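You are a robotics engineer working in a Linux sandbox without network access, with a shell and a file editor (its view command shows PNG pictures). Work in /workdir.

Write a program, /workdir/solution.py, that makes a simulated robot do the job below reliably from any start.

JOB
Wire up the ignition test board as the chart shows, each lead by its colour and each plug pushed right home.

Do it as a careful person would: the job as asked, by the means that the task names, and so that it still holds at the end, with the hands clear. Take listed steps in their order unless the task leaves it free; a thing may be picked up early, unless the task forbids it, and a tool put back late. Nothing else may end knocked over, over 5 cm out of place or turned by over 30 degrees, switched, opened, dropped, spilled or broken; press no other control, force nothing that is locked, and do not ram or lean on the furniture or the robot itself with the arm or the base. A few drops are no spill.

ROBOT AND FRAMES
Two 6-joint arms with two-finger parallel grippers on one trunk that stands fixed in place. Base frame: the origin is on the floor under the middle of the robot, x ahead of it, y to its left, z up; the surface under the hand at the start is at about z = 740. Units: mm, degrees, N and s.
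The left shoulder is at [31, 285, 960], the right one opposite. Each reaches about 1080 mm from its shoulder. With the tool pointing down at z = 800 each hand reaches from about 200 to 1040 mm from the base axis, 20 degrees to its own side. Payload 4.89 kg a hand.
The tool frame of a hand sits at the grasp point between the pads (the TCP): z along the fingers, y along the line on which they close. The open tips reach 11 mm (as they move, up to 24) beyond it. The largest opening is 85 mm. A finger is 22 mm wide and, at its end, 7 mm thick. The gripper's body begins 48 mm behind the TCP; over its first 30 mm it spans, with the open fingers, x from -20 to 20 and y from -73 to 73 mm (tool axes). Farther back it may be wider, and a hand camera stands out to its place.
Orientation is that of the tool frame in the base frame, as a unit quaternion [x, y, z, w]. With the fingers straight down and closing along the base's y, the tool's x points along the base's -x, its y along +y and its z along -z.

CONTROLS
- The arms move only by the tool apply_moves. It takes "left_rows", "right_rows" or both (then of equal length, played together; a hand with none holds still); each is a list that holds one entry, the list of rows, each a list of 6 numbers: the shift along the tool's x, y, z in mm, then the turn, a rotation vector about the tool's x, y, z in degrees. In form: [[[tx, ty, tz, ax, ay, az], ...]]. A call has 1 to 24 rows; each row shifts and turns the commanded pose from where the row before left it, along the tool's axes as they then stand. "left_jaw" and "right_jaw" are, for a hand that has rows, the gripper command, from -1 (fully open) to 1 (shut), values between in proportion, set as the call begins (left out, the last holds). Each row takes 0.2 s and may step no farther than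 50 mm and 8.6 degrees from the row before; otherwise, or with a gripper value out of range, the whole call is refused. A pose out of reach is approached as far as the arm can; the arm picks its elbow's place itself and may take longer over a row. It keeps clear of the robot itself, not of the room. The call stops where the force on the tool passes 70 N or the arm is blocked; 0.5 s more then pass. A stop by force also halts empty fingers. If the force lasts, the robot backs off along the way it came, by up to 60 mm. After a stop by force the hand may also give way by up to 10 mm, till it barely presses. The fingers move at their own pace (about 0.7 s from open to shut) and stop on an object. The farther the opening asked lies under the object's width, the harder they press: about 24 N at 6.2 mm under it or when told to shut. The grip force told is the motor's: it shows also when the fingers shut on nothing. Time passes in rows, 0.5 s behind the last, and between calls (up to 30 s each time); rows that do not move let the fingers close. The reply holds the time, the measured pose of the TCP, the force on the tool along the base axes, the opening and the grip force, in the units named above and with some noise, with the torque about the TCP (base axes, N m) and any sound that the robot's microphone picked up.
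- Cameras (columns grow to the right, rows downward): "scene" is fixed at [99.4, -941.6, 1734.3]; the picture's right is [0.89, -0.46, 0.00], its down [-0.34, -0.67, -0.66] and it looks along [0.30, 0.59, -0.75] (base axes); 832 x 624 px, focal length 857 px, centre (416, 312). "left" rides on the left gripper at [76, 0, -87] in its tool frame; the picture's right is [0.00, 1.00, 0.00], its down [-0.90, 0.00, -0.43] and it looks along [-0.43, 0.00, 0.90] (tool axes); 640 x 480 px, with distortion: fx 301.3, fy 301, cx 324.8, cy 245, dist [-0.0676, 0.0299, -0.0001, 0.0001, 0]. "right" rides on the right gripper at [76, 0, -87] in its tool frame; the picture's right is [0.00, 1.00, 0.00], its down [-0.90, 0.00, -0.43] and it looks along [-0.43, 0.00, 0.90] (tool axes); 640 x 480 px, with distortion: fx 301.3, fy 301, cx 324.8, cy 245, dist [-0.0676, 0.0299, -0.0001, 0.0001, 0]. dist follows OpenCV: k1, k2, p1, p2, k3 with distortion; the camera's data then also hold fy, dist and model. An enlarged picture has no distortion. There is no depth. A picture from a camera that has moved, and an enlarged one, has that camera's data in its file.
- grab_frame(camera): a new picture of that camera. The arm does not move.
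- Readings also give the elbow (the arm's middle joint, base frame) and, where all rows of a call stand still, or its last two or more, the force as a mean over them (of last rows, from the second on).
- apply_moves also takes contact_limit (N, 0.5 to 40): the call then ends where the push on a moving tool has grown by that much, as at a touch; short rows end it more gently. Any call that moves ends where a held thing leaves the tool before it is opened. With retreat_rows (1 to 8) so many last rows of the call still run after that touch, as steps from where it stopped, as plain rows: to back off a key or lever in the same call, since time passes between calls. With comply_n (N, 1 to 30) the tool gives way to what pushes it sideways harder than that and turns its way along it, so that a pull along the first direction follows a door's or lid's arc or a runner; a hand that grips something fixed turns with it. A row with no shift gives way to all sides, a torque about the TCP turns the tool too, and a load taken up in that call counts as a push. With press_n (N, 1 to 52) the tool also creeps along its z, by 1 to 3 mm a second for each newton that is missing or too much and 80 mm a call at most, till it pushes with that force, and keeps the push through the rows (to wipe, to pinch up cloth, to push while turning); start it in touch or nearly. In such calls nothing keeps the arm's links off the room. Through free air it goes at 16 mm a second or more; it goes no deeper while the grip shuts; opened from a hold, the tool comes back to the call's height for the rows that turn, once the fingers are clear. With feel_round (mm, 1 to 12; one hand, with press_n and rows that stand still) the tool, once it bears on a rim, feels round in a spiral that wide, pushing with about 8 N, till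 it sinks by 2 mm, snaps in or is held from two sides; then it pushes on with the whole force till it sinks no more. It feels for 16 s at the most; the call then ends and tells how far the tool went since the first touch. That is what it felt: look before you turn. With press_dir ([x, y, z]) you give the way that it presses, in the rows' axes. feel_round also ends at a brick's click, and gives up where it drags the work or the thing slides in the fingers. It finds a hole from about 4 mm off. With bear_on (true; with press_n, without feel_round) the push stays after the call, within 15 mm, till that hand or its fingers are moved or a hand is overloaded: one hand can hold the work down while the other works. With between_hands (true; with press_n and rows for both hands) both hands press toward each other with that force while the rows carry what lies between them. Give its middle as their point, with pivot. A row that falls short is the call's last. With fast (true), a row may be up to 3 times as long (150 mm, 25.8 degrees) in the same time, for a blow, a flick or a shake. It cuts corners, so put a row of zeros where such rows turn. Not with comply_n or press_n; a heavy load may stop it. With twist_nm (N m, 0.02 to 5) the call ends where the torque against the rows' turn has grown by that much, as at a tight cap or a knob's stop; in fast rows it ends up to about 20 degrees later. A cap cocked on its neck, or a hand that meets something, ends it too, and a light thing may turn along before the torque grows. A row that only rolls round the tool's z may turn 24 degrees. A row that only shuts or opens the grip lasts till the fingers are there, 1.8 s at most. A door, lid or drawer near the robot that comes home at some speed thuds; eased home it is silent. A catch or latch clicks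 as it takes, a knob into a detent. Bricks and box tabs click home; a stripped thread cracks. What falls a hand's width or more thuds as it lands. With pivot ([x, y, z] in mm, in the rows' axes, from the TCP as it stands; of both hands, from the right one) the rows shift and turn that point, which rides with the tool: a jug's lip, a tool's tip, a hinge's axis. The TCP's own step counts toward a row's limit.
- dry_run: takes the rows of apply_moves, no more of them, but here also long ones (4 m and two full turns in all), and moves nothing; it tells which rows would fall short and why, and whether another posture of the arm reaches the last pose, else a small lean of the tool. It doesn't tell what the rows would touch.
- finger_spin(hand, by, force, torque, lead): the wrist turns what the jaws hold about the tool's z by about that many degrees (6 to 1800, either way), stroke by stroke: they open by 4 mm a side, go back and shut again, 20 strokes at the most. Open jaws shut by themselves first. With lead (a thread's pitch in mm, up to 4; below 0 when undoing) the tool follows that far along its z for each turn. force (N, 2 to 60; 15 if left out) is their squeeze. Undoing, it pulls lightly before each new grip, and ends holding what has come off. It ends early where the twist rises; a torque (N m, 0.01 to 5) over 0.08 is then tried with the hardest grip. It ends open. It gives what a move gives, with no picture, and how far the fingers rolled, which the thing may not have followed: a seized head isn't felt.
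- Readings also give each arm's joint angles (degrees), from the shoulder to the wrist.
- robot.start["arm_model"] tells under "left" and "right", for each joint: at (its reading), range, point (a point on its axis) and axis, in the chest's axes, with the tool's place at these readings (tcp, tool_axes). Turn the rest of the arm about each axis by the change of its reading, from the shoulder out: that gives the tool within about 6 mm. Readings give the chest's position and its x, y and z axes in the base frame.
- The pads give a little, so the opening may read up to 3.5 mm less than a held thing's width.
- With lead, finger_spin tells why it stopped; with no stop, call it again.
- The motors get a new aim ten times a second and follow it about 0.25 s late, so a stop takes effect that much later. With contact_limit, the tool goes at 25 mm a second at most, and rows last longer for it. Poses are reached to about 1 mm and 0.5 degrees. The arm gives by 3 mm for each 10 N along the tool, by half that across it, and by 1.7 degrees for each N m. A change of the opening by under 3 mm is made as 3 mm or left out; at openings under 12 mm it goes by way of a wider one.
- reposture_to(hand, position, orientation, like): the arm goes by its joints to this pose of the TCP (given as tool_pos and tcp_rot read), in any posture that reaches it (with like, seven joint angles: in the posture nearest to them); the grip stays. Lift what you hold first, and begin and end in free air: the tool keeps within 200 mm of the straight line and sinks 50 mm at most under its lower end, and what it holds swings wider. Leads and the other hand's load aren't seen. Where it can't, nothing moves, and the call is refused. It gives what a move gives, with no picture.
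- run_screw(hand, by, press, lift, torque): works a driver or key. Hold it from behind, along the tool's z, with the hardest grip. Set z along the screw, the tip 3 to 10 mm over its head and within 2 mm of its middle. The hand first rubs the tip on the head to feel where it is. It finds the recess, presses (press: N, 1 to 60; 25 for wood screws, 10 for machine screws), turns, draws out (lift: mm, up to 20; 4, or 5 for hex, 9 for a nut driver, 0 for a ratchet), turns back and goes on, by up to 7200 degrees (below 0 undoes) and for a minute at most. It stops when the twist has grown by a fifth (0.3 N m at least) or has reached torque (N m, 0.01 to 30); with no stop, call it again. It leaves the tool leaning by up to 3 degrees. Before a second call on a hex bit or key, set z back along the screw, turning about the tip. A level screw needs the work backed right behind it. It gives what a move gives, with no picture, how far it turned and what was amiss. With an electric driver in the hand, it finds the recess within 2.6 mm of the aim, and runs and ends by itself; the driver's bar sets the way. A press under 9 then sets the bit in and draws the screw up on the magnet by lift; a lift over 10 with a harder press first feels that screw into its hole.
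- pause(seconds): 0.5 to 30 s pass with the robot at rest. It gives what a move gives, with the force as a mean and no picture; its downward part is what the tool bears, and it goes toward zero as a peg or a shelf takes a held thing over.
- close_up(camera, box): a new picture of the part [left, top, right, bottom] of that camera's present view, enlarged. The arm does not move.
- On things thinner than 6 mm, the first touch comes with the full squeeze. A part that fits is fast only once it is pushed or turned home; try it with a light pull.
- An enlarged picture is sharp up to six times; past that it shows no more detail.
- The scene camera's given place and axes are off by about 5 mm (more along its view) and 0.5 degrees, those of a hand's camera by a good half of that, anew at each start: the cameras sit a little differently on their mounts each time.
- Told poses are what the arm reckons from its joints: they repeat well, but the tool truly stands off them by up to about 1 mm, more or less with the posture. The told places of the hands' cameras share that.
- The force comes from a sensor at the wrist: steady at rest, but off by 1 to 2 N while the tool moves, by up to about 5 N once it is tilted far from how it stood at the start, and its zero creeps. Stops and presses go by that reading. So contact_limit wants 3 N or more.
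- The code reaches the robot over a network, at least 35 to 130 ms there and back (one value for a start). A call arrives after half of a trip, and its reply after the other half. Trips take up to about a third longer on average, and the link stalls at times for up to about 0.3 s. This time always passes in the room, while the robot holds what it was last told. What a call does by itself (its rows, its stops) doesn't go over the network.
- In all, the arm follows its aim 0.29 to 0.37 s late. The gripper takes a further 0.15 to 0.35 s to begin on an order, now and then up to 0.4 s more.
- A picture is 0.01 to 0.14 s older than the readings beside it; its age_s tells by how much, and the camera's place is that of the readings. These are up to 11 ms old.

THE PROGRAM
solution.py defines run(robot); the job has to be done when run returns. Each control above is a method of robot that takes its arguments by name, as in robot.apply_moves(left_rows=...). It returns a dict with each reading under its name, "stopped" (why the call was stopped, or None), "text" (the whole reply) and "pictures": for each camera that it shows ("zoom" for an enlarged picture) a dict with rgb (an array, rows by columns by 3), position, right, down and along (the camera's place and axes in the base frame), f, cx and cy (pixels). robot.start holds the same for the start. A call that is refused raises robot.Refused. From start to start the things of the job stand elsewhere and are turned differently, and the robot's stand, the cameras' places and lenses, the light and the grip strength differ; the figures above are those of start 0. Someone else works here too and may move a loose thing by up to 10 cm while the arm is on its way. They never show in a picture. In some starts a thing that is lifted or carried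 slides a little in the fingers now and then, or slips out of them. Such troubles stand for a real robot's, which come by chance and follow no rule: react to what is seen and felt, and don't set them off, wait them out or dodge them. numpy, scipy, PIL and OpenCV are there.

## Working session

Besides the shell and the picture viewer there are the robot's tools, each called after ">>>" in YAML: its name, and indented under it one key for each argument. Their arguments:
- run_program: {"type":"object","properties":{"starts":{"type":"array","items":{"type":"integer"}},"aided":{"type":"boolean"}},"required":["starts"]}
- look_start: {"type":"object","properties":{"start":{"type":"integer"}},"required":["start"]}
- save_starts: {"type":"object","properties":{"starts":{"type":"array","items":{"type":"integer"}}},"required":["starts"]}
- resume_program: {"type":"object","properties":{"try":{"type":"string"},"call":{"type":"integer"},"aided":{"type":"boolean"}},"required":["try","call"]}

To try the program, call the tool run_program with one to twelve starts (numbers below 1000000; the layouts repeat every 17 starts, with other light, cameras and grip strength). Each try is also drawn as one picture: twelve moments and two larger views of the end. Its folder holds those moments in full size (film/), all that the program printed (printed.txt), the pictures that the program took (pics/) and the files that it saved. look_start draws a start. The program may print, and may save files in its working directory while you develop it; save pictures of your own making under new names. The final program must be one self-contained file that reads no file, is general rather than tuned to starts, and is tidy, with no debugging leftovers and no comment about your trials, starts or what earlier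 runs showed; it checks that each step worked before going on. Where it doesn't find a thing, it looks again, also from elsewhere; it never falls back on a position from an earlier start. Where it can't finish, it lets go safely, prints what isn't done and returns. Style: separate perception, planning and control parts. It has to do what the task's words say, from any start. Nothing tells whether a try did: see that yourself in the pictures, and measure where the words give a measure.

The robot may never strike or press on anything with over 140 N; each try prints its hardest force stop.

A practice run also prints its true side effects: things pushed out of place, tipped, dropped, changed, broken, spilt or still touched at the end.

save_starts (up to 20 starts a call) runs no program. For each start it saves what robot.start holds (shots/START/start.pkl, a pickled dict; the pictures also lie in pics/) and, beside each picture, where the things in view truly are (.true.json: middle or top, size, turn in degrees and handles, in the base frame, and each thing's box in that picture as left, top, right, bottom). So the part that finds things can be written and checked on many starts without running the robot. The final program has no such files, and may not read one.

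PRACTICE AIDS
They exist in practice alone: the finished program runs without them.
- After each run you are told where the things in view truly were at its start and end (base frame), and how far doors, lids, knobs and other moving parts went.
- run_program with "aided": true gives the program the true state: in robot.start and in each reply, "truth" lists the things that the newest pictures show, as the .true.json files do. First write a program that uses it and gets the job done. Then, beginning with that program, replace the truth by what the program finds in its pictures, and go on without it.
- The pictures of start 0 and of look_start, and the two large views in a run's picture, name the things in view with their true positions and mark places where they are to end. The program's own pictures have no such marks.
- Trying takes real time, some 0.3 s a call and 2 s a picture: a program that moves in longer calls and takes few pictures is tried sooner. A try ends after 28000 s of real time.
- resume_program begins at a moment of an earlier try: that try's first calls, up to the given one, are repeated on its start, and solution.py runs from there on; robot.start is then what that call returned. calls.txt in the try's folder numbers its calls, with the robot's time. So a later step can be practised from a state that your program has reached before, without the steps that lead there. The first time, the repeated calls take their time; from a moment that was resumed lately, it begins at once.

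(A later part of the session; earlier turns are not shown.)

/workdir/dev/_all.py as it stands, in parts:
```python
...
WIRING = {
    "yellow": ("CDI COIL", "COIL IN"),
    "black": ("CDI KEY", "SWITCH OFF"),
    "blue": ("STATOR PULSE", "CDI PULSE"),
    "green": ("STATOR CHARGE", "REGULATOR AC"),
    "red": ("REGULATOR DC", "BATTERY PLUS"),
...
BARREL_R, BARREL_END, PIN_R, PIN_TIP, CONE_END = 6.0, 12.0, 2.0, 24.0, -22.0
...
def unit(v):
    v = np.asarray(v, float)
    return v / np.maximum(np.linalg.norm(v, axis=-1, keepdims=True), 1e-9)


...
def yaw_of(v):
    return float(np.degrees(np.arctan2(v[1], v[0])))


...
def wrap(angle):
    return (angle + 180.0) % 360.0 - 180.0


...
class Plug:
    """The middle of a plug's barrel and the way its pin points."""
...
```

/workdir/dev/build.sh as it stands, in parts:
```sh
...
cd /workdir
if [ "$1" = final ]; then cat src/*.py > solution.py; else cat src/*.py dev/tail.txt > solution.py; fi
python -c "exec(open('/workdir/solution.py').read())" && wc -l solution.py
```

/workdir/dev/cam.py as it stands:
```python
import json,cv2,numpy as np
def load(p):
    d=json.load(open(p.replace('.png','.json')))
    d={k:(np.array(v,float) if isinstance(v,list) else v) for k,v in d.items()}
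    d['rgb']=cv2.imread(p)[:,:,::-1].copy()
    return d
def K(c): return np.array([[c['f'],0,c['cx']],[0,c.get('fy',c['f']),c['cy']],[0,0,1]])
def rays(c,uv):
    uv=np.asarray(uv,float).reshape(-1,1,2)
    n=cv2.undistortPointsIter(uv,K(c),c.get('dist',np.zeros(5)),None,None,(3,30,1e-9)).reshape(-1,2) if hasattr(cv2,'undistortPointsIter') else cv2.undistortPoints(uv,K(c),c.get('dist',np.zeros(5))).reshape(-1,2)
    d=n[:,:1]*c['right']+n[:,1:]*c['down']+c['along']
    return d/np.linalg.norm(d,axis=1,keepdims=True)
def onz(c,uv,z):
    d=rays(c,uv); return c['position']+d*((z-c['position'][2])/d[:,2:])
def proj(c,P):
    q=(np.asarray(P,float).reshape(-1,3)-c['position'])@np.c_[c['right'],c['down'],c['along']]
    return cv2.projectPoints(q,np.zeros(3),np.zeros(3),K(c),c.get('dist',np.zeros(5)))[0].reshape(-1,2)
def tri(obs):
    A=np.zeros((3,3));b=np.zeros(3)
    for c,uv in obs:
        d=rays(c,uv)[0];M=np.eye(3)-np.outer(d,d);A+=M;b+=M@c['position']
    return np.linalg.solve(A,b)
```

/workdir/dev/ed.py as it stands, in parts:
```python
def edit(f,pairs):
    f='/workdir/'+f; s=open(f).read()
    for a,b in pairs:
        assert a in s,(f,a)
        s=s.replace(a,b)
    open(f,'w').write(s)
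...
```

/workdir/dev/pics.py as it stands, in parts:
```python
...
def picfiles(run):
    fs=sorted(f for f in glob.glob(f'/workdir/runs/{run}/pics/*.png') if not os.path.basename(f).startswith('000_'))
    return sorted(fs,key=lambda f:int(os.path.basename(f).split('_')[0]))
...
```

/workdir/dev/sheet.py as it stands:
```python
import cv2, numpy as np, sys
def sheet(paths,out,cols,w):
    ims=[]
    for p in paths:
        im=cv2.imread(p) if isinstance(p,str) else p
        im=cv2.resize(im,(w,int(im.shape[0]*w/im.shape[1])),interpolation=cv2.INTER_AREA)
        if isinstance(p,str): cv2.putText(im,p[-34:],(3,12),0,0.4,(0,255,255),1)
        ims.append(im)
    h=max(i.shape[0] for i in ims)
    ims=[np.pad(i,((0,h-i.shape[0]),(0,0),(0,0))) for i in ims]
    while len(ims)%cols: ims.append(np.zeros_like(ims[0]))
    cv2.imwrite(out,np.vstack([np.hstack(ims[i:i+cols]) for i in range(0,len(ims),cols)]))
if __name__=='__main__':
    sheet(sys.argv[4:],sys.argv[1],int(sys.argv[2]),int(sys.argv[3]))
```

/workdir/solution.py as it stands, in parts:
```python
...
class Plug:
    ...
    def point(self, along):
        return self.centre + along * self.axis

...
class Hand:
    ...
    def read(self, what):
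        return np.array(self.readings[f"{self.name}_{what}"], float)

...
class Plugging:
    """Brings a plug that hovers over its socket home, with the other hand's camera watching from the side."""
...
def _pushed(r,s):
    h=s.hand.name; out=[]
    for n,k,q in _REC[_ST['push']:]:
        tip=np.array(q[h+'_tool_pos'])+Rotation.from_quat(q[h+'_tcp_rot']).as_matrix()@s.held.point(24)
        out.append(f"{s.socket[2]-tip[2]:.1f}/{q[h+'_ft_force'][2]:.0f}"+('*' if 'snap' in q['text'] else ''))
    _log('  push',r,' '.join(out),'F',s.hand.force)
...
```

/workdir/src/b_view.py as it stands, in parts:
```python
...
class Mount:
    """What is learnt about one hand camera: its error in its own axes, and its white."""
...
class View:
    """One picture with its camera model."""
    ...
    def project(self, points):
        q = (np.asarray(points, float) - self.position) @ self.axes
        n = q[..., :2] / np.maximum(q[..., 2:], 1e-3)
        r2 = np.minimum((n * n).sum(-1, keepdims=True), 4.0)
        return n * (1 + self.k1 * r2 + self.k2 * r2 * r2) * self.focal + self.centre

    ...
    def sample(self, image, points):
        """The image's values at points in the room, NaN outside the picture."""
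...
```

```bash
cd /workdir; ls runs | tail -30; du -sh runs; df -h . | tail -1; grep -n "BATTERY" runs/013_start22/log.txt | head -5; awk '/BATTERY/{c++} c>=1 && c<=2' runs/013_start22/log.txt | head -40 | cut -c1-220; cat dev/pics.py; cat dev/t_ph.py; cat dev/lib.py
```

```text
006_start8
006_start9
007_start0
008_start0
009_start0
010_start1
010_start2
010_start3
010_start9
011_start1
011_start10
011_start12
011_start14
011_start16
011_start2
011_start3
011_start4
011_start6
011_start7
012_start1
013_start17
013_start18
013_start19
013_start22
013_start25
013_start26
013_start28
013_start30
013_start32
013_start33
2.3G	runs
/dev/vda        252G  3.9G   78G   5% /
71:[152 t247 p51] TRANSFER red [ 368.2 -150.4    5.4] yaw161 tilt2 s0.49 BATTERY PLUS c0.00 right 45 -30
86:[179 t295 p59] TRANSFER red [ 370.3 -147.1    5.5] yaw114 tilt2 s0.54 BATTERY PLUS c0.80 right 45 -30
108:[225 t379 p71] TRANSFER red [ 406.  -156.4    5.2] yaw117 tilt-1 s0.55 BATTERY PLUS c0.00 right 45 -30
197:[423 t684 p134] TRANSFER red [ 407.1 -156.5    5.8] yaw117 tilt4 s0.55 BATTERY PLUS c0.80 right 45 -30
249:[554 t895 p172] TRANSFER red [ 383.4 -152.6    5.5] yaw110 tilt2 s0.55 BATTERY PLUS c0.00 right 45 -30
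[152 t247 p51] TRANSFER red [ 368.2 -150.4    5.4] yaw161 tilt2 s0.49 BATTERY PLUS c0.00 right 45 -30
[154 t253 p52]   track red [331.4 -69.  746.5] yaw161 tilt2 s0.67 d [-0.2 -0.3  0.1]  err[-0.3 -1.   0.3] truetilt0
[156 t254 p53]   track red [331.5 -68.8 746.6] yaw161 tilt3 s0.72 d [0.1 0.2 0.1]  err[-0.2 -0.8  0.3] truetilt0
[160 t260 p54]   track red [331.6 -69.  747.4] yaw161 tilt3 s0.73 d [ 0.1 -0.2  0.8]  err[-0.  -1.   1.1] truetilt0
[162 t262 p54]   pick (array([-2. ,  0. , 23.8]), 45) open 12.0 grip 35.9 z 766.3
[168 t274 p56]   held red [ 475.8 -303.   828.8] yaw149 tilt51 s0.65 d [-6.4  2.7  1.6] dtip [-19.5  10.5   7. ]  err[-10.4   4.9   4.2] truetilt88
[168 t274 p56]   watch True offs [('right', array([-0.,  0., -0.]))] -90 38
[168 t274 p56]   line_up False miss [-18.9  10.4  25.2]
[173 t288 p56]   LAY_DOWN
[173 t288 p56] TRANSFER -> False
[173 t288 p56]   stepped {'green': 0, 'red': 1} 26
[179 t295 p59]   old  yellow [ -55.7 -123.2    5.1] yaw95 tilt-0 s0.54 w41 193<bla | yellow [251.  -95.8   5.7] yaw-85 tilt0 s0.47 w41 144<bla
[179 t295 p59]   old  black [ 182.1 -153.1    5.3] yaw-124 tilt-0 s0.54 w41 93>yel | black [-105.3  -70.3    5. ] yaw88 tilt0 s0.54 w41
[179 t295 p59]   old  blue [-120.  -134.5    5.3] yaw77 tilt-1 s0.62 w41 | blue [ 181.5 -203.5    5.7] yaw-103 tilt2 s0.60 w41
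[179 t295 p59]   ends red [ 370.3 -147.1    5.5] yaw114 tilt2 s0.54 w41
[179 t295 p59] TRANSFER red [ 370.3 -147.1    5.5] yaw114 tilt2 s0.54 BATTERY PLUS c0.80 right 45 -30
[181 t302 p60]   track red [332.9 -71.5 746.5] yaw115 tilt4 s0.80 d [-1.9 -0.8  0. ]  err[-1.6 -1.1  0.1] truetilt0
[183 t304 p61]   track red [332.8 -71.4 746.7] yaw115 tilt4 s0.79 d [-0.1  0.2  0.2]  err[-1.7 -0.9  0.3] truetilt0
[187 t309 p62]   track red [333.1 -71.7 747.3] yaw115 tilt4 s0.83 d [ 0.3 -0.3  0.6]  err[-1.4 -1.3  0.9] truetilt0
[189 t312 p62]   pick (array([-1.6, -0. , 23.8]), 45) open 12.4 grip 36.0 z 766.3
[195 t323 p64]   held red [ 475.9 -304.5  829. ] yaw144 tilt55 s0.71 d [-5.2  1.4  2. ] dtip [-16.2   9.3   6.3]  err[-8.9  3.5  4.1] truetilt85
[195 t323 p64]   watch True offs [('right', array([0.1, 0.1, 0.1])), ('left', array([-1.5,  0.3, -0.3]))] -90 38
[195 t323 p64]   line_up False miss [-16.9   9.1  24.3]
[200 t338 p64]   LAY_DOWN
[200 t338 p64] TRANSFER -> False
[200 t338 p64]   stepped {'green': 0, 'red': 2} 30
[206 t346 p67]   old  yellow [ -55.7 -123.2    5.1] yaw95 tilt-0 s0.54 w41 193<bla | yellow [251.  -95.8   5.7] yaw-85 tilt0 s0.47 w41 144<bla
[206 t346 p67]   old  black [ 182.1 -153.1    5.3] yaw-124 tilt-0 s0.54 w41 93>yel | black [-105.3  -70.3    5. ] yaw88 tilt0 s0.54 w41
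[206 t346 p67]   old  blue [-120.  -134.5    5.3] yaw77 tilt-1 s0.62 w41 | blue [ 181.5 -203.5    5.7] yaw-103 tilt2 s0.60 w41
[206 t346 p67]   ends red [ 372.8 -145.6    5. ] yaw108 tilt-0 s0.52 w41
[206 t346 p67] SHIFT red [ 372.8 -145.6  -21.3] open 25 to [ 402.8 -158.   -18.3] yaw-72>-32 cost0.18
[208 t353 p68]   track red [333.9 -73.6 746.1] yaw108 tilt-0 s0.80 d [-2.5 -0.3  0. ]  err[-2.   0.1  0.1] truetilt0
[219 t372 p68]   stepped {'green': 0, 'red': 3} 33
[225 t379 p71]   old  yellow [ -55.7 -123.2    5.1] yaw95 tilt-0 s0.54 w41 193<bla | yellow [251.  -95.8   5.7] yaw-85 tilt0 s0.47 w41 144<bla
[225 t379 p71]   old  black [ 182.1 -153.1    5.3] yaw-124 tilt-0 s0.54 w41 93>yel | black [-105.3  -70.3    5. ] yaw88 tilt0 s0.54 w41
[225 t379 p71]   old  blue [-120.  -134.5    5.3] yaw77 tilt-1 s0.62 w41 | blue [ 181.5 -203.5    5.7] yaw-103 tilt2 s0.60 w41
[225 t379 p71]   ends red [ 406.  -156.4    5.2] yaw117 tilt-1 s0.55 w41
import sys,glob,pickle,os
sys.path.insert(0,'/workdir/dev')
from sheet import sheet
def picfiles(run):
    fs=sorted(f for f in glob.glob(f'/workdir/runs/{run}/pics/*.png') if not os.path.basename(f).startswith('000_'))
    return sorted(fs,key=lambda f:int(os.path.basename(f).split('_')[0]))
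if __name__=='__main__':
    fs=picfiles(sys.argv[1]); sheet([fs[int(p)-1] for p in sys.argv[4:]],'/workdir/dev/s1.png',int(sys.argv[2]),int(sys.argv[3]))
from t_map import *
import resource
D=pickle.load(open('survey2.pkl','rb'))
def get(d):
    Mo={h:Mount(*d['M'][h]) for h in HANDS}
    V=[]
    for f in d['files']:
        h='left' if 'left' in f else 'right'; v=View(load(f),h,Mo[h])
        # fingers at opening 26 from the camera's pose
        ax=np.array([[0,1,0],[-0.9,0,-0.43],[-0.43,0,0.9]],float); ax=Rotation.from_matrix(ax.T).as_matrix()
        tool=v.told_axes@ax.T; tcp=v.told_position-tool@CAMERA_PLACE; B=finger_balls(26)
        v.hide(np.column_stack([B[:,:3]@tool.T+tcp,B[:,3]+2])); V.append(v)
    room=Room(np.array([m.points[0] for m in M.values()])); room.board=Board(*d['b']); room.plugged=d['plugged']
    return V,room
def contrasts(view,p,width=1.2):
    along, across, rim, out_along, out_across, kind, weight = OUTLINE.T
    centres,axes=p.centre[None],p.axis[None]
    likeness = view.likeness(p.colour, 0.6 * width, centres[0])
    sight = unit(centres - view.position); side = unit(np.cross(axes, sight))
    away, onward = np.cross(side, axes), np.cross(sight, side)
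    bulge = -np.sign((sight * axes).sum(1))[:, None] * out_along * np.sqrt(np.maximum(rim ** 2 - across ** 2, 0))
    edge = (centres[:, None] + along[:, None] * axes[:, None] + across[:, None] * side[:, None] + bulge[..., None] * away[:, None])
    outward = width * (out_along[:, None] * onward[:, None] + out_across[:, None] * side[:, None])
    c = (view.sample(likeness, edge - outward) - view.sample(likeness, edge + outward))[0,np.arange(len(kind)), kind.astype(int)]
    mid=view.sample(likeness,p.centre+np.outer([-8,-4,0,4,8],p.axis))[:,0]
    return c.reshape(2,-1),mid
if __name__=='__main__':
    out=[]
    for i in range(int(sys.argv[1]),len(D),2):
        d=D[i]; V,room=get(d)
        for c in WIRING:
            if not room.empty_sockets(c): continue
            for rank,p in enumerate(find_plugs(V,c,room)):
                e=min([np.linalg.norm(t['centre']-p.point(6)) for t in d['truth'] if t['name']==c+' plug']+[999])
                out.append(dict(i=i,c=c,rank=rank,e=e,centre=p.centre,axis=p.axis,loc=room.board.local(p.centre),s=p.score,con=[contrasts(v,p) for v in V]))
    pickle.dump(out,open(f'ph{sys.argv[1]}.pkl','wb')); print(resource.getrusage(0).ru_maxrss/1e3,time.process_time())
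import glob,os,json,pickle,sys,time
src=''.join(open(f).read() for f in sorted(glob.glob('/workdir/src/*.py')))
open('/workdir/dev/_all.py','w').write(src)
exec(compile(src,'/workdir/dev/_all.py','exec'))
from cam import load
from sheet import sheet
def mounts0(): return {h:Mount(np.zeros(3),np.zeros(3),np.ones(3)) for h in HANDS}
np.set_printoptions(precision=2,suppress=True,linewidth=200)
def getdata(i):
    d=pickle.load(open('/workdir/dev/survey.pkl','rb'))[i]; M={h:Mount(*d['M'][h]) for h in HANDS}
    V=[View(load(f),'left' if 'left' in f else 'right',M['left' if 'left' in f else 'right']) for f in d['files']]
    return V,Board(*d['b']),d['plugs']
IDS=[1,2,3,5,6,8,9,11,13,14,15,16]
```

```bash
cd /workdir; ls runs/013_start22 runs/013_start22/pics | head -30; nproc; free -m; cat dev/cam.py dev/sheet.py dev/ed.py; cp -r src /workdir/dev/src013
```

```text
runs/013_start22:
calls.txt
film
film.png
log.txt
pics
printed.txt
rec.pkl
solution.py

runs/013_start22/pics:
000_left.json
000_left.png
000_right.json
000_right.png
000_scene.json
000_scene.png
002_left.json
002_left.png
004_right.json
004_right.png
007_left.json
007_left.png
009_left.json
009_left.png
012_left.json
012_left.png
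014_left.json
014_left.png
016_left.json
2
               total        used        free      shared  buff/cache   available
Mem:            3984         359        3562          13         298        3625
Swap:              0           0           0
import json,cv2,numpy as np
def load(p):
    d=json.load(open(p.replace('.png','.json')))
    d={k:(np.array(v,float) if isinstance(v,list) else v) for k,v in d.items()}
    d['rgb']=cv2.imread(p)[:,:,::-1].copy()
    return d
def K(c): return np.array([[c['f'],0,c['cx']],[0,c.get('fy',c['f']),c['cy']],[0,0,1]])
def rays(c,uv):
    uv=np.asarray(uv,float).reshape(-1,1,2)
    n=cv2.undistortPointsIter(uv,K(c),c.get('dist',np.zeros(5)),None,None,(3,30,1e-9)).reshape(-1,2) if hasattr(cv2,'undistortPointsIter') else cv2.undistortPoints(uv,K(c),c.get('dist',np.zeros(5))).reshape(-1,2)
    d=n[:,:1]*c['right']+n[:,1:]*c['down']+c['along']
    return d/np.linalg.norm(d,axis=1,keepdims=True)
def onz(c,uv,z):
    d=rays(c,uv); return c['position']+d*((z-c['position'][2])/d[:,2:])
def proj(c,P):
    q=(np.asarray(P,float).reshape(-1,3)-c['position'])@np.c_[c['right'],c['down'],c['along']]
    return cv2.projectPoints(q,np.zeros(3),np.zeros(3),K(c),c.get('dist',np.zeros(5)))[0].reshape(-1,2)
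def tri(obs):
    A=np.zeros((3,3));b=np.zeros(3)
    for c,uv in obs:
        d=rays(c,uv)[0];M=np.eye(3)-np.outer(d,d);A+=M;b+=M@c['position']
    return np.linalg.solve(A,b)
import cv2, numpy as np, sys
def sheet(paths,out,cols,w):
    ims=[]
    for p in paths:
        im=cv2.imread(p) if isinstance(p,str) else p
        im=cv2.resize(im,(w,int(im.shape[0]*w/im.shape[1])),interpolation=cv2.INTER_AREA)
        if isinstance(p,str): cv2.putText(im,p[-34:],(3,12),0,0.4,(0,255,255),1)
        ims.append(im)
    h=max(i.shape[0] for i in ims)
    ims=[np.pad(i,((0,h-i.shape[0]),(0,0),(0,0))) for i in ims]
    while len(ims)%cols: ims.append(np.zeros_like(ims[0]))
    cv2.imwrite(out,np.vstack([np.hstack(ims[i:i+cols]) for i in range(0,len(ims),cols)]))
if __name__=='__main__':
    sheet(sys.argv[4:],sys.argv[1],int(sys.argv[2]),int(sys.argv[3]))
def edit(f,pairs):
    f='/workdir/'+f; s=open(f).read()
    for a,b in pairs:
        assert a in s,(f,a)
        s=s.replace(a,b)
    open(f,'w').write(s)
def between(f,a,b,new):
    f='/workdir/'+f; s=open(f).read(); i=s.index(a); j=s.index(b,i) if b else len(s)
    open(f,'w').write(s[:i]+new+s[j:])
```

```bash
cd /workdir/dev; cat > replay.py <<'EOF'
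"""replay a recorded run with its own program; dump the arguments of fit_held_plug"""
import sys,pickle,glob,os,cv2,numpy as np,types
from pics import picfiles
class End_(Exception): pass
class Fake:
    class Refused(Exception): pass
    def __init__(s,run):
        s.rec=pickle.load(open(f'/workdir/runs/{run}/rec.pkl','rb')); s.i=0; s.files=picfiles(run); s.p=0; s.truth=[]; s.last=[]
        s.start=dict(s.rec[0][2]); s.start['pictures']={c:dict(p,rgb=cv2.imread(f'/workdir/runs/{run}/pics/000_{c}.png')[:,:,::-1].copy()) for c,p in s.start['pictures'].items()}
    def __getattr__(s,name):
        def f(**k):
            s.i+=1
            if s.i>=len(s.rec): raise End_('end')
            n,a,q=s.rec[s.i]
            if n!=name: raise End_(f'mismatch {s.i} {n} {name}')
            q=dict(q)
            if name in('close_up','grab_frame'):
                fn=s.files[s.p]; s.p+=1; s.truth=q.get('truth',[]); s.last=(s.last+[fn])[-2:]
                q['pictures']={c:dict(p,rgb=cv2.imread(fn)[:,:,::-1].copy()) for c,p in q['pictures'].items()}
            return q
        return f
def program(run):
    src=open(f'/workdir/runs/{run}/solution.py').read().split('# ---- development harness')[0]
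    m=types.ModuleType('prog'); sys.modules['prog']=m; exec(compile(src,run,'exec'),m.__dict__); return m
if __name__=='__main__':
    for run in sys.argv[1:]:
        m=program(run); R=Fake(run); out=[]; fit=m.fit_held_plug; cur={}
        meas=m.Plugging.measure
        def measure(s,*a): cur['s']=s; return meas(s,*a)
        m.Plugging.measure=measure
        def w(views,plug,closing,reach,swing):
            r=fit(views,plug,closing,reach,swing); s=cur['s']
            c=[t for t in R.truth if t['name']==plug.colour+' plug']
            t=min(c,key=lambda t:np.linalg.norm(t['centre']-plug.point(6))) if c else None
            out.append(dict(run=run,call=R.i,pic=R.p,files=list(R.last),views=[dict(hand=v.hand,position=v.position,axes=v.axes,focal=v.focal,centre=v.centre,white=v.mount.white,hidden=np.packbits(v.hidden)) for v in views],
                plug=(plug.colour,plug.centre,plug.axis),closing=closing,reach=reach,swing=swing,fit=(r.centre,r.axis,r.score),truth=t,socket=s.socket,tcp=s.hand.position,tool=s.hand.axes,opening=s.hand.opening,offsets=dict(s.offsets)))
            return r
        m.fit_held_plug=w
        try: m.run(R)
        except End_ as e: print(run,e)
        print(run,len(out),R.i,len(R.rec),flush=True)
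        pickle.dump(out,open(f'/workdir/dev/held_{run}.pkl','wb'))
EOF
python - <<'EOF'
import sys; sys.path.insert(0,'/workdir/dev')
from ed import *
edit('dev/tail.txt',[("    for n,k,q in _REC[_ST['push']:]:\n        tip=","    for n,k,q in _REC[_ST['push']:]:\n        if n!='apply_moves': continue\n        tip=")])
EOF
export OMP_NUM_THREADS=1 OPENBLAS_NUM_THREADS=1
(timeout 560 python replay.py 013_start18 013_start17 013_start19 013_start25 013_start26 > o0.txt 2>&1 &
timeout 560 python replay.py 013_start28 013_start30 013_start32 013_start33 013_start22 > o1.txt 2>&1; wait); cat o0.txt o1.txt
```

```text
013_start18 end
013_start18 8 164 164
All five leads are plugged in as the chart shows.
013_start17 20 456 457
All five leads are plugged in as the chart shows.
013_start19 22 519 520
All five leads are plugged in as the chart shows.
013_start25 23 531 532
All five leads are plugged in as the chart shows.
013_start26 20 470 471
All five leads are plugged in as the chart shows.
013_start28 20 465 466
All five leads are plugged in as the chart shows.
013_start30 20 514 515
All five leads are plugged in as the chart shows.
013_start32 20 484 485
All five leads are plugged in as the chart shows.
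013_start33 21 470 471
Not done: no red plug in BATTERY PLUS
013_start22 45 1380 1381
```

```bash
cd /workdir/dev; export OMP_NUM_THREADS=1 OPENBLAS_NUM_THREADS=1
(timeout 570 python replay.py 011_start1 011_start10 011_start12 011_start14 011_start16 > o0.txt 2>&1 &
timeout 570 python replay.py 011_start2 011_start3 011_start4 011_start6 011_start7 012_start1 > o1.txt 2>&1; wait); cut -c1-150 o0.txt o1.txt
```

```text
Not done: no yellow plug in COIL IN; no black plug in CDI KEY
011_start1 16 852 853
All five leads are plugged in as the chart shows.
011_start10 22 566 567
All five leads are plugged in as the chart shows.
011_start12 21 451 452
All five leads are plugged in as the chart shows.
011_start14 21 695 696
Traceback (most recent call last):
  File "/workdir/dev/replay.py", line 27, in <module>
    m=program(run); R=Fake(run); out=[]; fit=m.fit_held_plug; cur={}
                      ~~~~^^^^^
  File "/workdir/dev/replay.py", line 8, in __init__
    s.rec=pickle.load(open(f'/workdir/runs/{run}/rec.pkl','rb')); s.i=0; s.files=picfiles(run); s.p=0; s.truth=[]; s.last=[]
                      ~~~~^^^^^^^^^^^^^^^^^^^^^^^^^^^^^^^^^^^^^
FileNotFoundError: [Errno 2] No such file or directory: '/workdir/runs/011_start16/rec.pkl'
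Traceback (most recent call last):
  File "/workdir/dev/replay.py", line 27, in <module>
    m=program(run); R=Fake(run); out=[]; fit=m.fit_held_plug; cur={}
                      ~~~~^^^^^
  File "/workdir/dev/replay.py", line 8, in __init__
    s.rec=pickle.load(open(f'/workdir/runs/{run}/rec.pkl','rb')); s.i=0; s.files=picfiles(run); s.p=0; s.truth=[]; s.last=[]
                      ~~~~^^^^^^^^^^^^^^^^^^^^^^^^^^^^^^^^^^^^^
FileNotFoundError: [Errno 2] No such file or directory: '/workdir/runs/011_start2/rec.pkl'
```

```bash
cd /workdir/dev; ls ../runs/01[012]*/rec.pkl; export OMP_NUM_THREADS=1 OPENBLAS_NUM_THREADS=1
(timeout 570 python replay.py 011_start3 011_start4 > o0.txt 2>&1 &
timeout 570 python replay.py 011_start6 011_start7 012_start1 > o1.txt 2>&1; wait); cut -c1-150 o0.txt o1.txt | tail -20
cat > t_held.py <<'EOF'
from lib import *
def loadv(e):
    V=[]
    for f,d in zip(e['files'],e['views']):
        v=View(load(f),d['hand'],Mount(np.zeros(3),np.zeros(3),d['white'])); v.position,v.axes,v.focal,v.centre=d['position'],d['axes'],d['focal'],d['centre']
        v.hidden=np.unpackbits(d['hidden'])[:v.hidden.size].reshape(v.hidden.shape); V.append(v)
    return V
E=[e for f in sorted(glob.glob('held_*.pkl')) for e in pickle.load(open(f,'rb'))]
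def draw(v,plugs,w=400):
    im=v.raw[:,:,::-1].copy(); im[v.hidden>0]=im[v.hidden>0]*0.6+[60,0,60]
    for p,col in plugs:
        side=unit(np.cross(p.axis,p.centre-v.position))
        prof=[(-22,2),(-12,4.5),(-12,6),(12,6),(12,2),(24,2)]
        pts=[p.point(a)+r*side for a,r in prof]+[p.point(a)-r*side for a,r in prof[::-1]]
        cv2.polylines(im,[np.int32(v.project(np.array(pts)))],True,col,1,cv2.LINE_AA)
    return im
if __name__=='__main__':
    print(len(E),E[0]['truth'])
    for i,e in enumerate(E):
        p=Plug(e['plug'][0],*e['fit']); t=e['truth']; pr=Plug(*e['plug'])
        if t is None: continue
        err=p.point(6)-t['centre']; dt=p.tilt-(90-t['tilt'])
        ang=np.degrees(np.arccos(np.clip(p.axis@pr.axis,-1,1)))
        if np.linalg.norm(err)>3 or abs(dt)>5 or ang>12: print(i,e['run'],e['pic'],p.colour,e['reach'],f's{p.score:.2f}',err,f'tilt{p.tilt:.0f} true{90-t["tilt"]} ang{ang:.0f}',pr.point(6)-t['centre'])
EOF
python t_held.py
```

```text
../runs/010_start1/rec.pkl
../runs/010_start2/rec.pkl
../runs/010_start3/rec.pkl
../runs/010_start9/rec.pkl
../runs/011_start1/rec.pkl
../runs/011_start10/rec.pkl
../runs/011_start12/rec.pkl
../runs/011_start14/rec.pkl
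../runs/011_start3/rec.pkl
../runs/011_start4/rec.pkl
../runs/011_start6/rec.pkl
../runs/011_start7/rec.pkl
../runs/012_start1/rec.pkl
All five leads are plugged in as the chart shows.
011_start3 20 511 512
All five leads are plugged in as the chart shows.
011_start4 28 518 519
All five leads are plugged in as the chart shows.
011_start6 21 548 549
All five leads are plugged in as the chart shows.
011_start7 20 550 551
Traceback (most recent call last):
  File "/workdir/dev/replay.py", line 39, in <module>
    try: m.run(R)
         ~~~~~^^^
  File "012_start1", line 1833, in run
  File "012_start1", line 1570, in __init__
  File "012_start1", line 1308, in __init__
  File "012_start1", line 1209, in __init__
KeyError: 'left'
388 {'name': 'red plug', 'centre': [481.0, -200.0, 820.0], 'size': [12.0, 12.0, 36.0], 'yaw': 165.0, 'tilt': 2, 'foot_top_z': [802.0, 838.0]}
65 011_start14 51 black 3 s0.53 [-1.47  1.49 -2.16] tilt89 true88 ang1 [-1.38  1.58 -2.31]
73 011_start14 140 yellow 3 s0.77 [-2.23  1.47 -2.03] tilt90 true89 ang1 [-2.24  1.29 -1.99]
92 011_start3 105 yellow 9 s0.74 [-1.63  1.15 -1.41] tilt78 true77 ang12 [-0.5   0.05  1.38]
108 011_start4 75 red 3 s0.52 [-0.06 -2.86  0.98] tilt88 true90 ang1 [-0.01 -2.11 -0.82]
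191 013_start18 32 red 9 s0.65 [-10.02   5.69   2.3 ] tilt52 true87 ang37 [-0.01 -0.58 -0.55]
192 013_start18 40 red 9 s0.64 [-12.78   7.51   3.33] tilt52 true87 ang38 [-0.76 -0.02 -1.23]
193 013_start18 48 red 9 s0.62 [-3.71  3.31  0.92] tilt83 true89 ang7 [-0.11  0.38  0.84]
196 013_start18 54 red 9 s0.67 [-0.9   0.88  0.1 ] tilt67 true78 ang22 [ -1.76   1.36 -10.32]
217 013_start19 143 blue 9 s0.57 [ 4.    0.48 -0.14] tilt88 true88 ang2 [0.1  0.2  1.37]
218 013_start19 145 blue 3 s0.55 [4.06 0.81 0.56] tilt88 true90 ang0 [4.18 0.8  0.28]
225 013_start22 56 red 9 s0.65 [-10.43   4.91   4.15] tilt51 true88 ang39 [-0.75  0.25  1.18]
226 013_start22 64 red 9 s0.71 [-8.86  3.48  4.09] tilt55 true85 ang35 [-0.91  0.11  1.05]
227 013_start22 76 red 9 s0.67 [-9.36  4.25  4.25] tilt55 true87 ang35 [-0.77  0.2   1.18]
238 013_start22 139 red 9 s0.70 [-8.12  3.27  3.28] tilt57 true85 ang33 [-0.72  0.04  0.65]
244 013_start22 177 red 9 s0.68 [-10.64   5.54   4.72] tilt54 true86 ang36 [0.16 0.57 0.72]
245 013_start22 185 red 9 s0.66 [-8.21  4.22  4.04] tilt56 true86 ang34 [-0.27  0.54  0.91]
246 013_start22 197 red 9 s0.69 [-8.79  4.6   4.35] tilt51 true86 ang39 [-0.68  1.08  1.25]
247 013_start22 205 red 9 s0.69 [-9.1  4.8  4.3] tilt54 true85 ang36 [-1.02  0.94  1.43]
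248 013_start22 221 red 9 s0.69 [-8.1   3.72  3.3 ] tilt57 true85 ang33 [-0.94  0.67  0.55]
249 013_start22 229 red 9 s0.69 [-10.96   5.58   4.85] tilt51 true86 ang40 [-0.62  0.42  1.2 ]
250 013_start22 241 red 9 s0.68 [-9.53  4.63  4.08] tilt52 true86 ang38 [-0.71  0.44  0.98]
251 013_start22 249 red 9 s0.70 [-9.8   4.79  4.14] tilt53 true86 ang37 [-0.71  0.81  1.11]
252 013_start22 261 red 9 s0.68 [-9.45  4.83  4.02] tilt50 true85 ang39 [-0.56  0.27  0.82]
253 013_start22 269 red 9 s0.67 [-9.76  4.54  4.52] tilt54 true87 ang36 [-0.58  0.66  1.43]
254 013_start22 289 red 9 s0.68 [-9.76  4.67  4.25] tilt53 true86 ang37 [-0.48 -0.06  0.88]
255 013_start22 305 red 9 s0.71 [-9.65  4.12  4.48] tilt54 true86 ang36 [-1.22  0.    1.64]
256 013_start22 313 red 9 s0.69 [-8.84  4.43  4.18] tilt56 true87 ang34 [-0.79  0.49  1.32]
257 013_start22 325 red 9 s0.71 [-7.41  2.97  3.72] tilt54 true85 ang36 [-0.88  0.72  1.2 ]
258 013_start22 333 red 9 s0.76 [-8.9   3.99  4.3 ] tilt56 true86 ang34 [-0.69  0.28  1.39]
259 013_start22 345 red 9 s0.69 [-10.66   5.48   4.65] tilt52 true88 ang38 [-1.18  0.7   1.2 ]
260 013_start22 353 red 9 s0.71 [-8.65  4.41  4.13] tilt56 true87 ang34 [-0.03  1.09  1.59]
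261 013_start22 365 red 9 s0.71 [-9.41  4.96  3.68] tilt54 true85 ang36 [-0.37  0.72  0.6 ]
262 013_start22 373 red 9 s0.67 [-9.89  5.13  3.86] tilt53 true87 ang37 [-0.08  0.59  0.03]
263 013_start22 385 red 9 s0.67 [-9.79  4.3   4.26] tilt53 true85 ang37 [-0.97  0.57  1.34]
```

```bash
cd /workdir/dev; cat > t_held2.py <<'EOF'
from t_held import *
ims=[]
for i in map(int,sys.argv[1:]):
    e=E[i]; V=loadv(e); p=Plug(e['plug'][0],*e['fit']); pr=Plug(*e['plug'])
    ims+=[draw(v,[(p,(0,255,255)),(pr,(255,255,0))]) for v in V]
sheet(ims,'s1.png',4,450)
EOF
python t_held2.py 191 193 217 225 196 65
```

```text
(no output)
```

View /workdir/dev/s1.png

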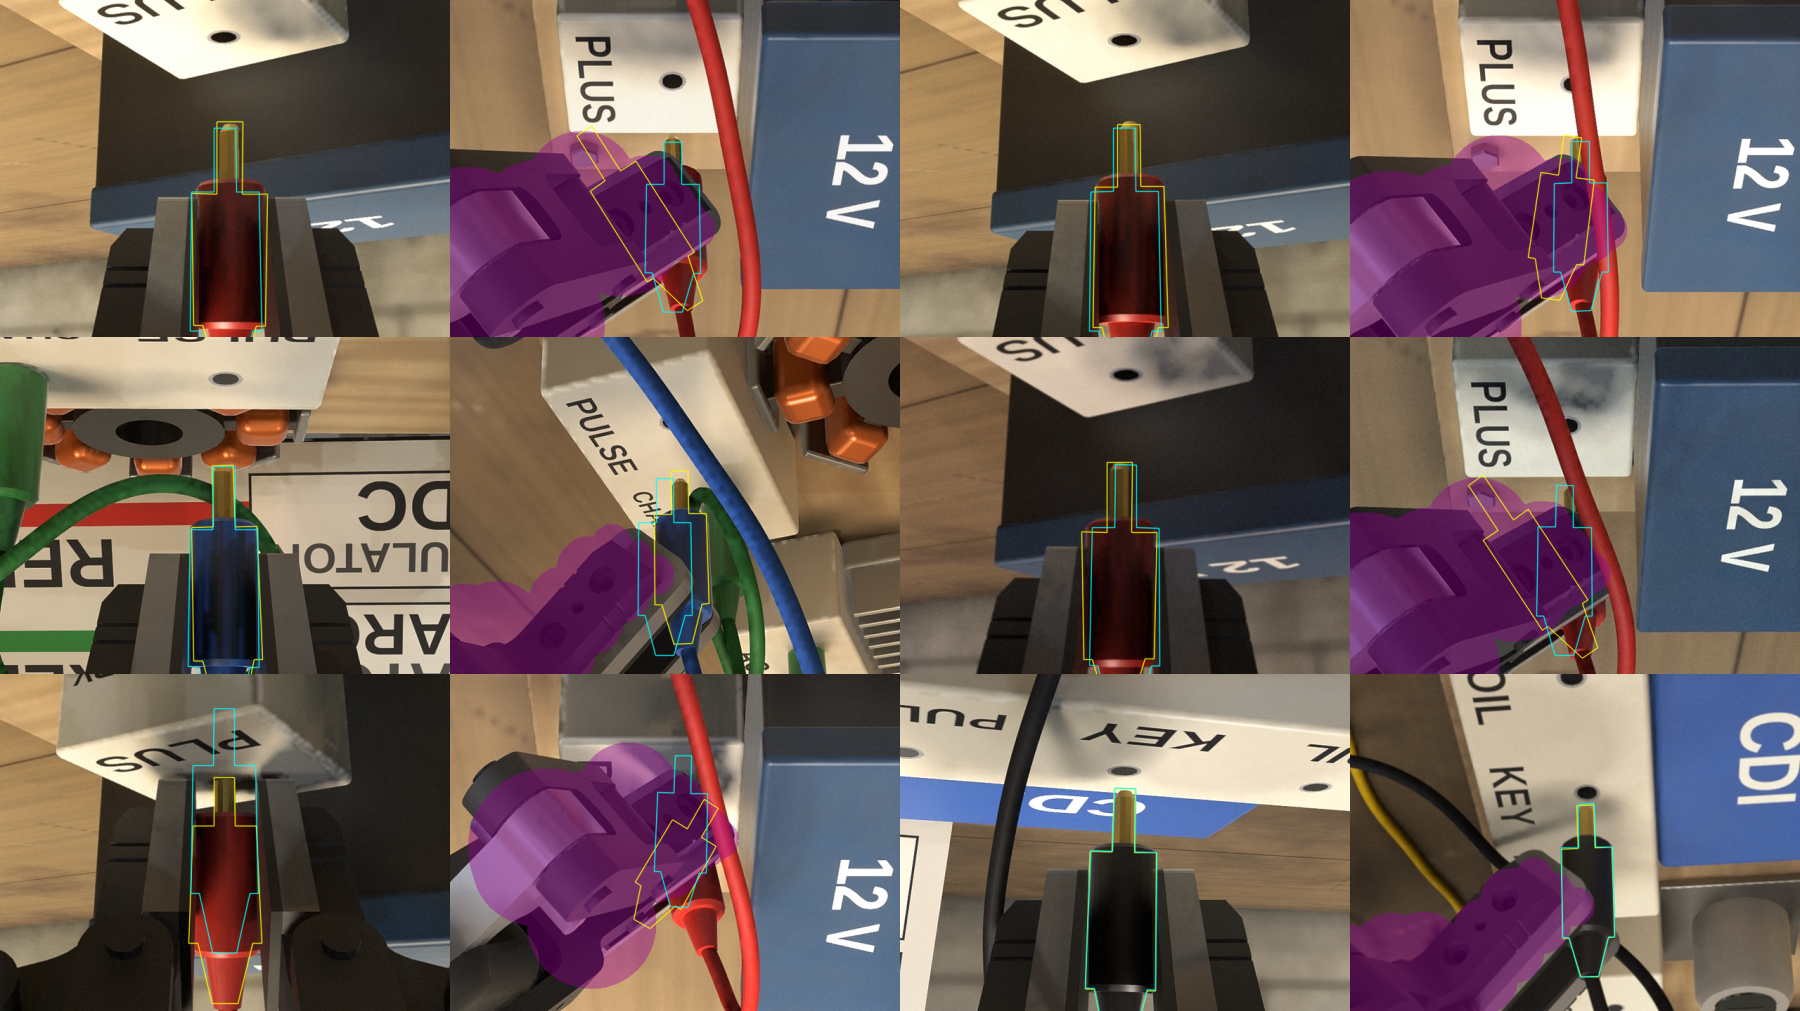

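```bash
cd /workdir/dev; cat > t_held3.py <<'EOF'
from t_held import *
def pin_contrast(view,plug):
    line = plug.point(np.array([17,19,21,22.5])[:, None])
    sides = np.multiply.outer([[1], [-1]], unit(np.cross(plug.axis, plug.centre - view.position)))
    likeness = view.likeness(plug.colour, 0.4, plug.centre)
    inner, outer = (view.sample(likeness, line + radius * sides)[..., 1] for radius in (PIN_R - 1.0, PIN_R + 1.0))
    return np.nan_to_num(inner - outer).mean(1)
rows=[]
for i,e in enumerate(E):
    V=loadv(e); p=Plug(e['plug'][0],*e['fit']); w=V[1]
    sight=unit(e['socket']-w.position); hy=yaw_of(e['tool'][:,1])-90
    b=abs(wrap(yaw_of(sight)-hy))-90
    off=[np.linalg.norm(e['offsets'][v.hand]) if v.hand in e['offsets'] else -1 for v in V]
    rows.append([i,e['reach'],b,-np.degrees(np.arcsin(sight[2])),*off,*pin_contrast(V[0],p),*pin_contrast(w,p),np.linalg.norm(p.point(6)-e['truth']['centre']),list(WIRING).index(p.colour)])
R=np.array(rows); np.save('held_rows.npy',R)
EOF
python t_held3.py; python - <<'EOF'
import numpy as np
from collections import Counter
np.set_printoptions(precision=2,suppress=True,linewidth=200)
R=np.load('/workdir/dev/held_rows.npy'); A=R[R[:,1]==9]; B=R[R[:,1]==3]
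print(Counter((round(b/3)*3,round(e/5)*5) for b,e in A[:,2:4]))
for k in (4,5): print('off',(A[:,k]<0).sum(),np.percentile(A[A[:,k]>=0,k],[10,50,90,97,100]))
print(A[(A[:,5]<0)|(A[:,5]>2.0)|(A[:,4]>1.5)][:,[0,2,3,4,5,10]].T)
for X in (A,B):
    g=X[X[:,10]<3]
    print(np.percentile(g[:,6:8].min(1),[0,2,5,10,50,90]),np.percentile(g[:,8:10].min(1),[0,2,5,10,50,90]),np.percentile(g[:,8:10].mean(1),[0,2,5,10,50,90]))
print(B[B[:,8:10].min(1)<0.25])
EOF
```

```text
Counter({(21, 35): 92, (-30, 40): 39, (30, 35): 29, (18, 35): 23, (9, 35): 7, (-15, 30): 3, (21, 40): 2, (6, 35): 2, (18, 40): 1})
off 4 [0.16 0.42 0.85 1.17 1.5 ]
off 23 [0.64 1.36 2.18 2.74 3.62]
[[  4.    12.    14.    96.   173.   175.   177.   181.   183.   192.   193.   196.   197.   199.   206.   215.   217.   219.   225.   230.   233.   245.   247.   248.   250.   251.   252.   254.
  255.   256.   258.   259.   261.   262.   263.   272.   293.   309.   325.   341.   347.   349.   351.   353.   357.   359.   365.   381.  ]
 [ 19.97  19.95  19.67  29.84  20.28  20.53  20.09  30.18  20.54 -30.04 -30.49 -30.06  19.97  20.    19.82  29.38  20.23  19.51 -29.69  19.92  29.57 -29.81 -29.84 -29.84 -29.65 -30.15 -30.2  -29.35
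  -29.52 -29.98 -30.01 -29.57 -29.71 -29.88 -29.49  30.1   20.   -29.36   7.31  29.9   20.06  20.37  20.01 -29.55  19.17  19.61   8.01  19.67]
 [ 36.68  36.71  36.53  36.37  36.04  36.37  36.08  36.32  36.31  42.16  42.08  42.05  37.15  37.3   37.07  37.04  37.38  36.41  41.73  36.69  36.52  41.73  41.54  41.44  41.42  41.21  41.57  42.07
   42.05  42.02  41.95  41.34  41.23  41.56  41.72  36.56  36.43  41.49  36.72  36.43  36.47  36.56  36.68  40.79  37.4   37.43  36.64  37.85]
 [  0.29   0.39   0.29   0.76   0.65   0.62   0.64   0.47   0.64   0.67   0.55   0.55   0.38   0.18   0.31   0.32   0.32   0.27   0.05   0.46   0.12   0.31   0.22   0.34   0.19   0.12   0.37   0.14
    0.22   0.45   0.27   0.18   0.41   0.07   0.45   0.09   0.3    0.75   0.61   0.56   0.66   0.53   1.5    0.8    0.11   0.16   0.72   0.22]
 [  2.23   2.01   2.17   2.21   2.34   2.04   2.25   2.2    2.52  -1.    -1.    -1.     2.74   2.59   2.74   3.    -1.     2.17  -1.    -1.     2.76  -1.    -1.    -1.    -1.    -1.    -1.    -1.
   -1.    -1.    -1.    -1.    -1.    -1.    -1.     2.11  -1.     2.27   2.12   2.17   2.65   2.19   2.38   3.1   -1.     2.76   3.62  -1.  ]
 [  1.64   1.53   1.43   1.66   1.67   1.78   1.57   1.14   1.96  15.19   5.06   1.26   2.55   1.72   2.23   2.61   4.04   1.16  12.25   2.16   0.91  10.07  11.16   9.5   11.36  11.66  11.35  11.62
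   11.41  10.73  10.66  12.86  11.26  11.79  11.51   1.69   1.51   1.68   1.82   0.91   0.77   0.49   0.47   1.82   1.52   1.4    2.2    1.83]]
[0.35 0.76 0.86 0.89 0.93 0.95] [-0.    0.07  0.18  0.28  0.91  0.96] [0.   0.33 0.5  0.59 0.93 0.96]
[0.12 0.45 0.85 0.88 0.93 0.95] [-0.    0.    0.31  0.51  0.89  0.93] [-0.    0.11  0.44  0.6   0.91  0.95]
[[ 26.     3.   -31.14  41.49   1.22   1.26   0.93   0.95   0.23   0.62   2.56   4.  ]
 [ 54.     3.    20.05  36.41   0.1    1.16   0.96   0.96   0.     0.3    1.82   2.  ]
 [131.     3.   -29.67  41.68   0.38   1.12   0.95   0.96   0.19   0.65   0.98   4.  ]
 [231.     3.    20.08  36.7    0.46  -1.     0.94   0.94   0.     0.     2.45   1.  ]
 [232.     3.    19.93  36.7    0.46  -1.     0.94   0.94   0.     0.     2.35   1.  ]
 [352.     3.    20.02  36.68   1.5    2.38   0.95   0.94   0.68   0.02   1.49   4.  ]
 [382.     3.    19.63  37.86   0.22  -1.     0.96   0.94   0.    -0.     1.43   2.  ]
 [383.     3.    19.67  37.86   0.22  -1.     0.96   0.93   0.    -0.     1.56   2.  ]]
```

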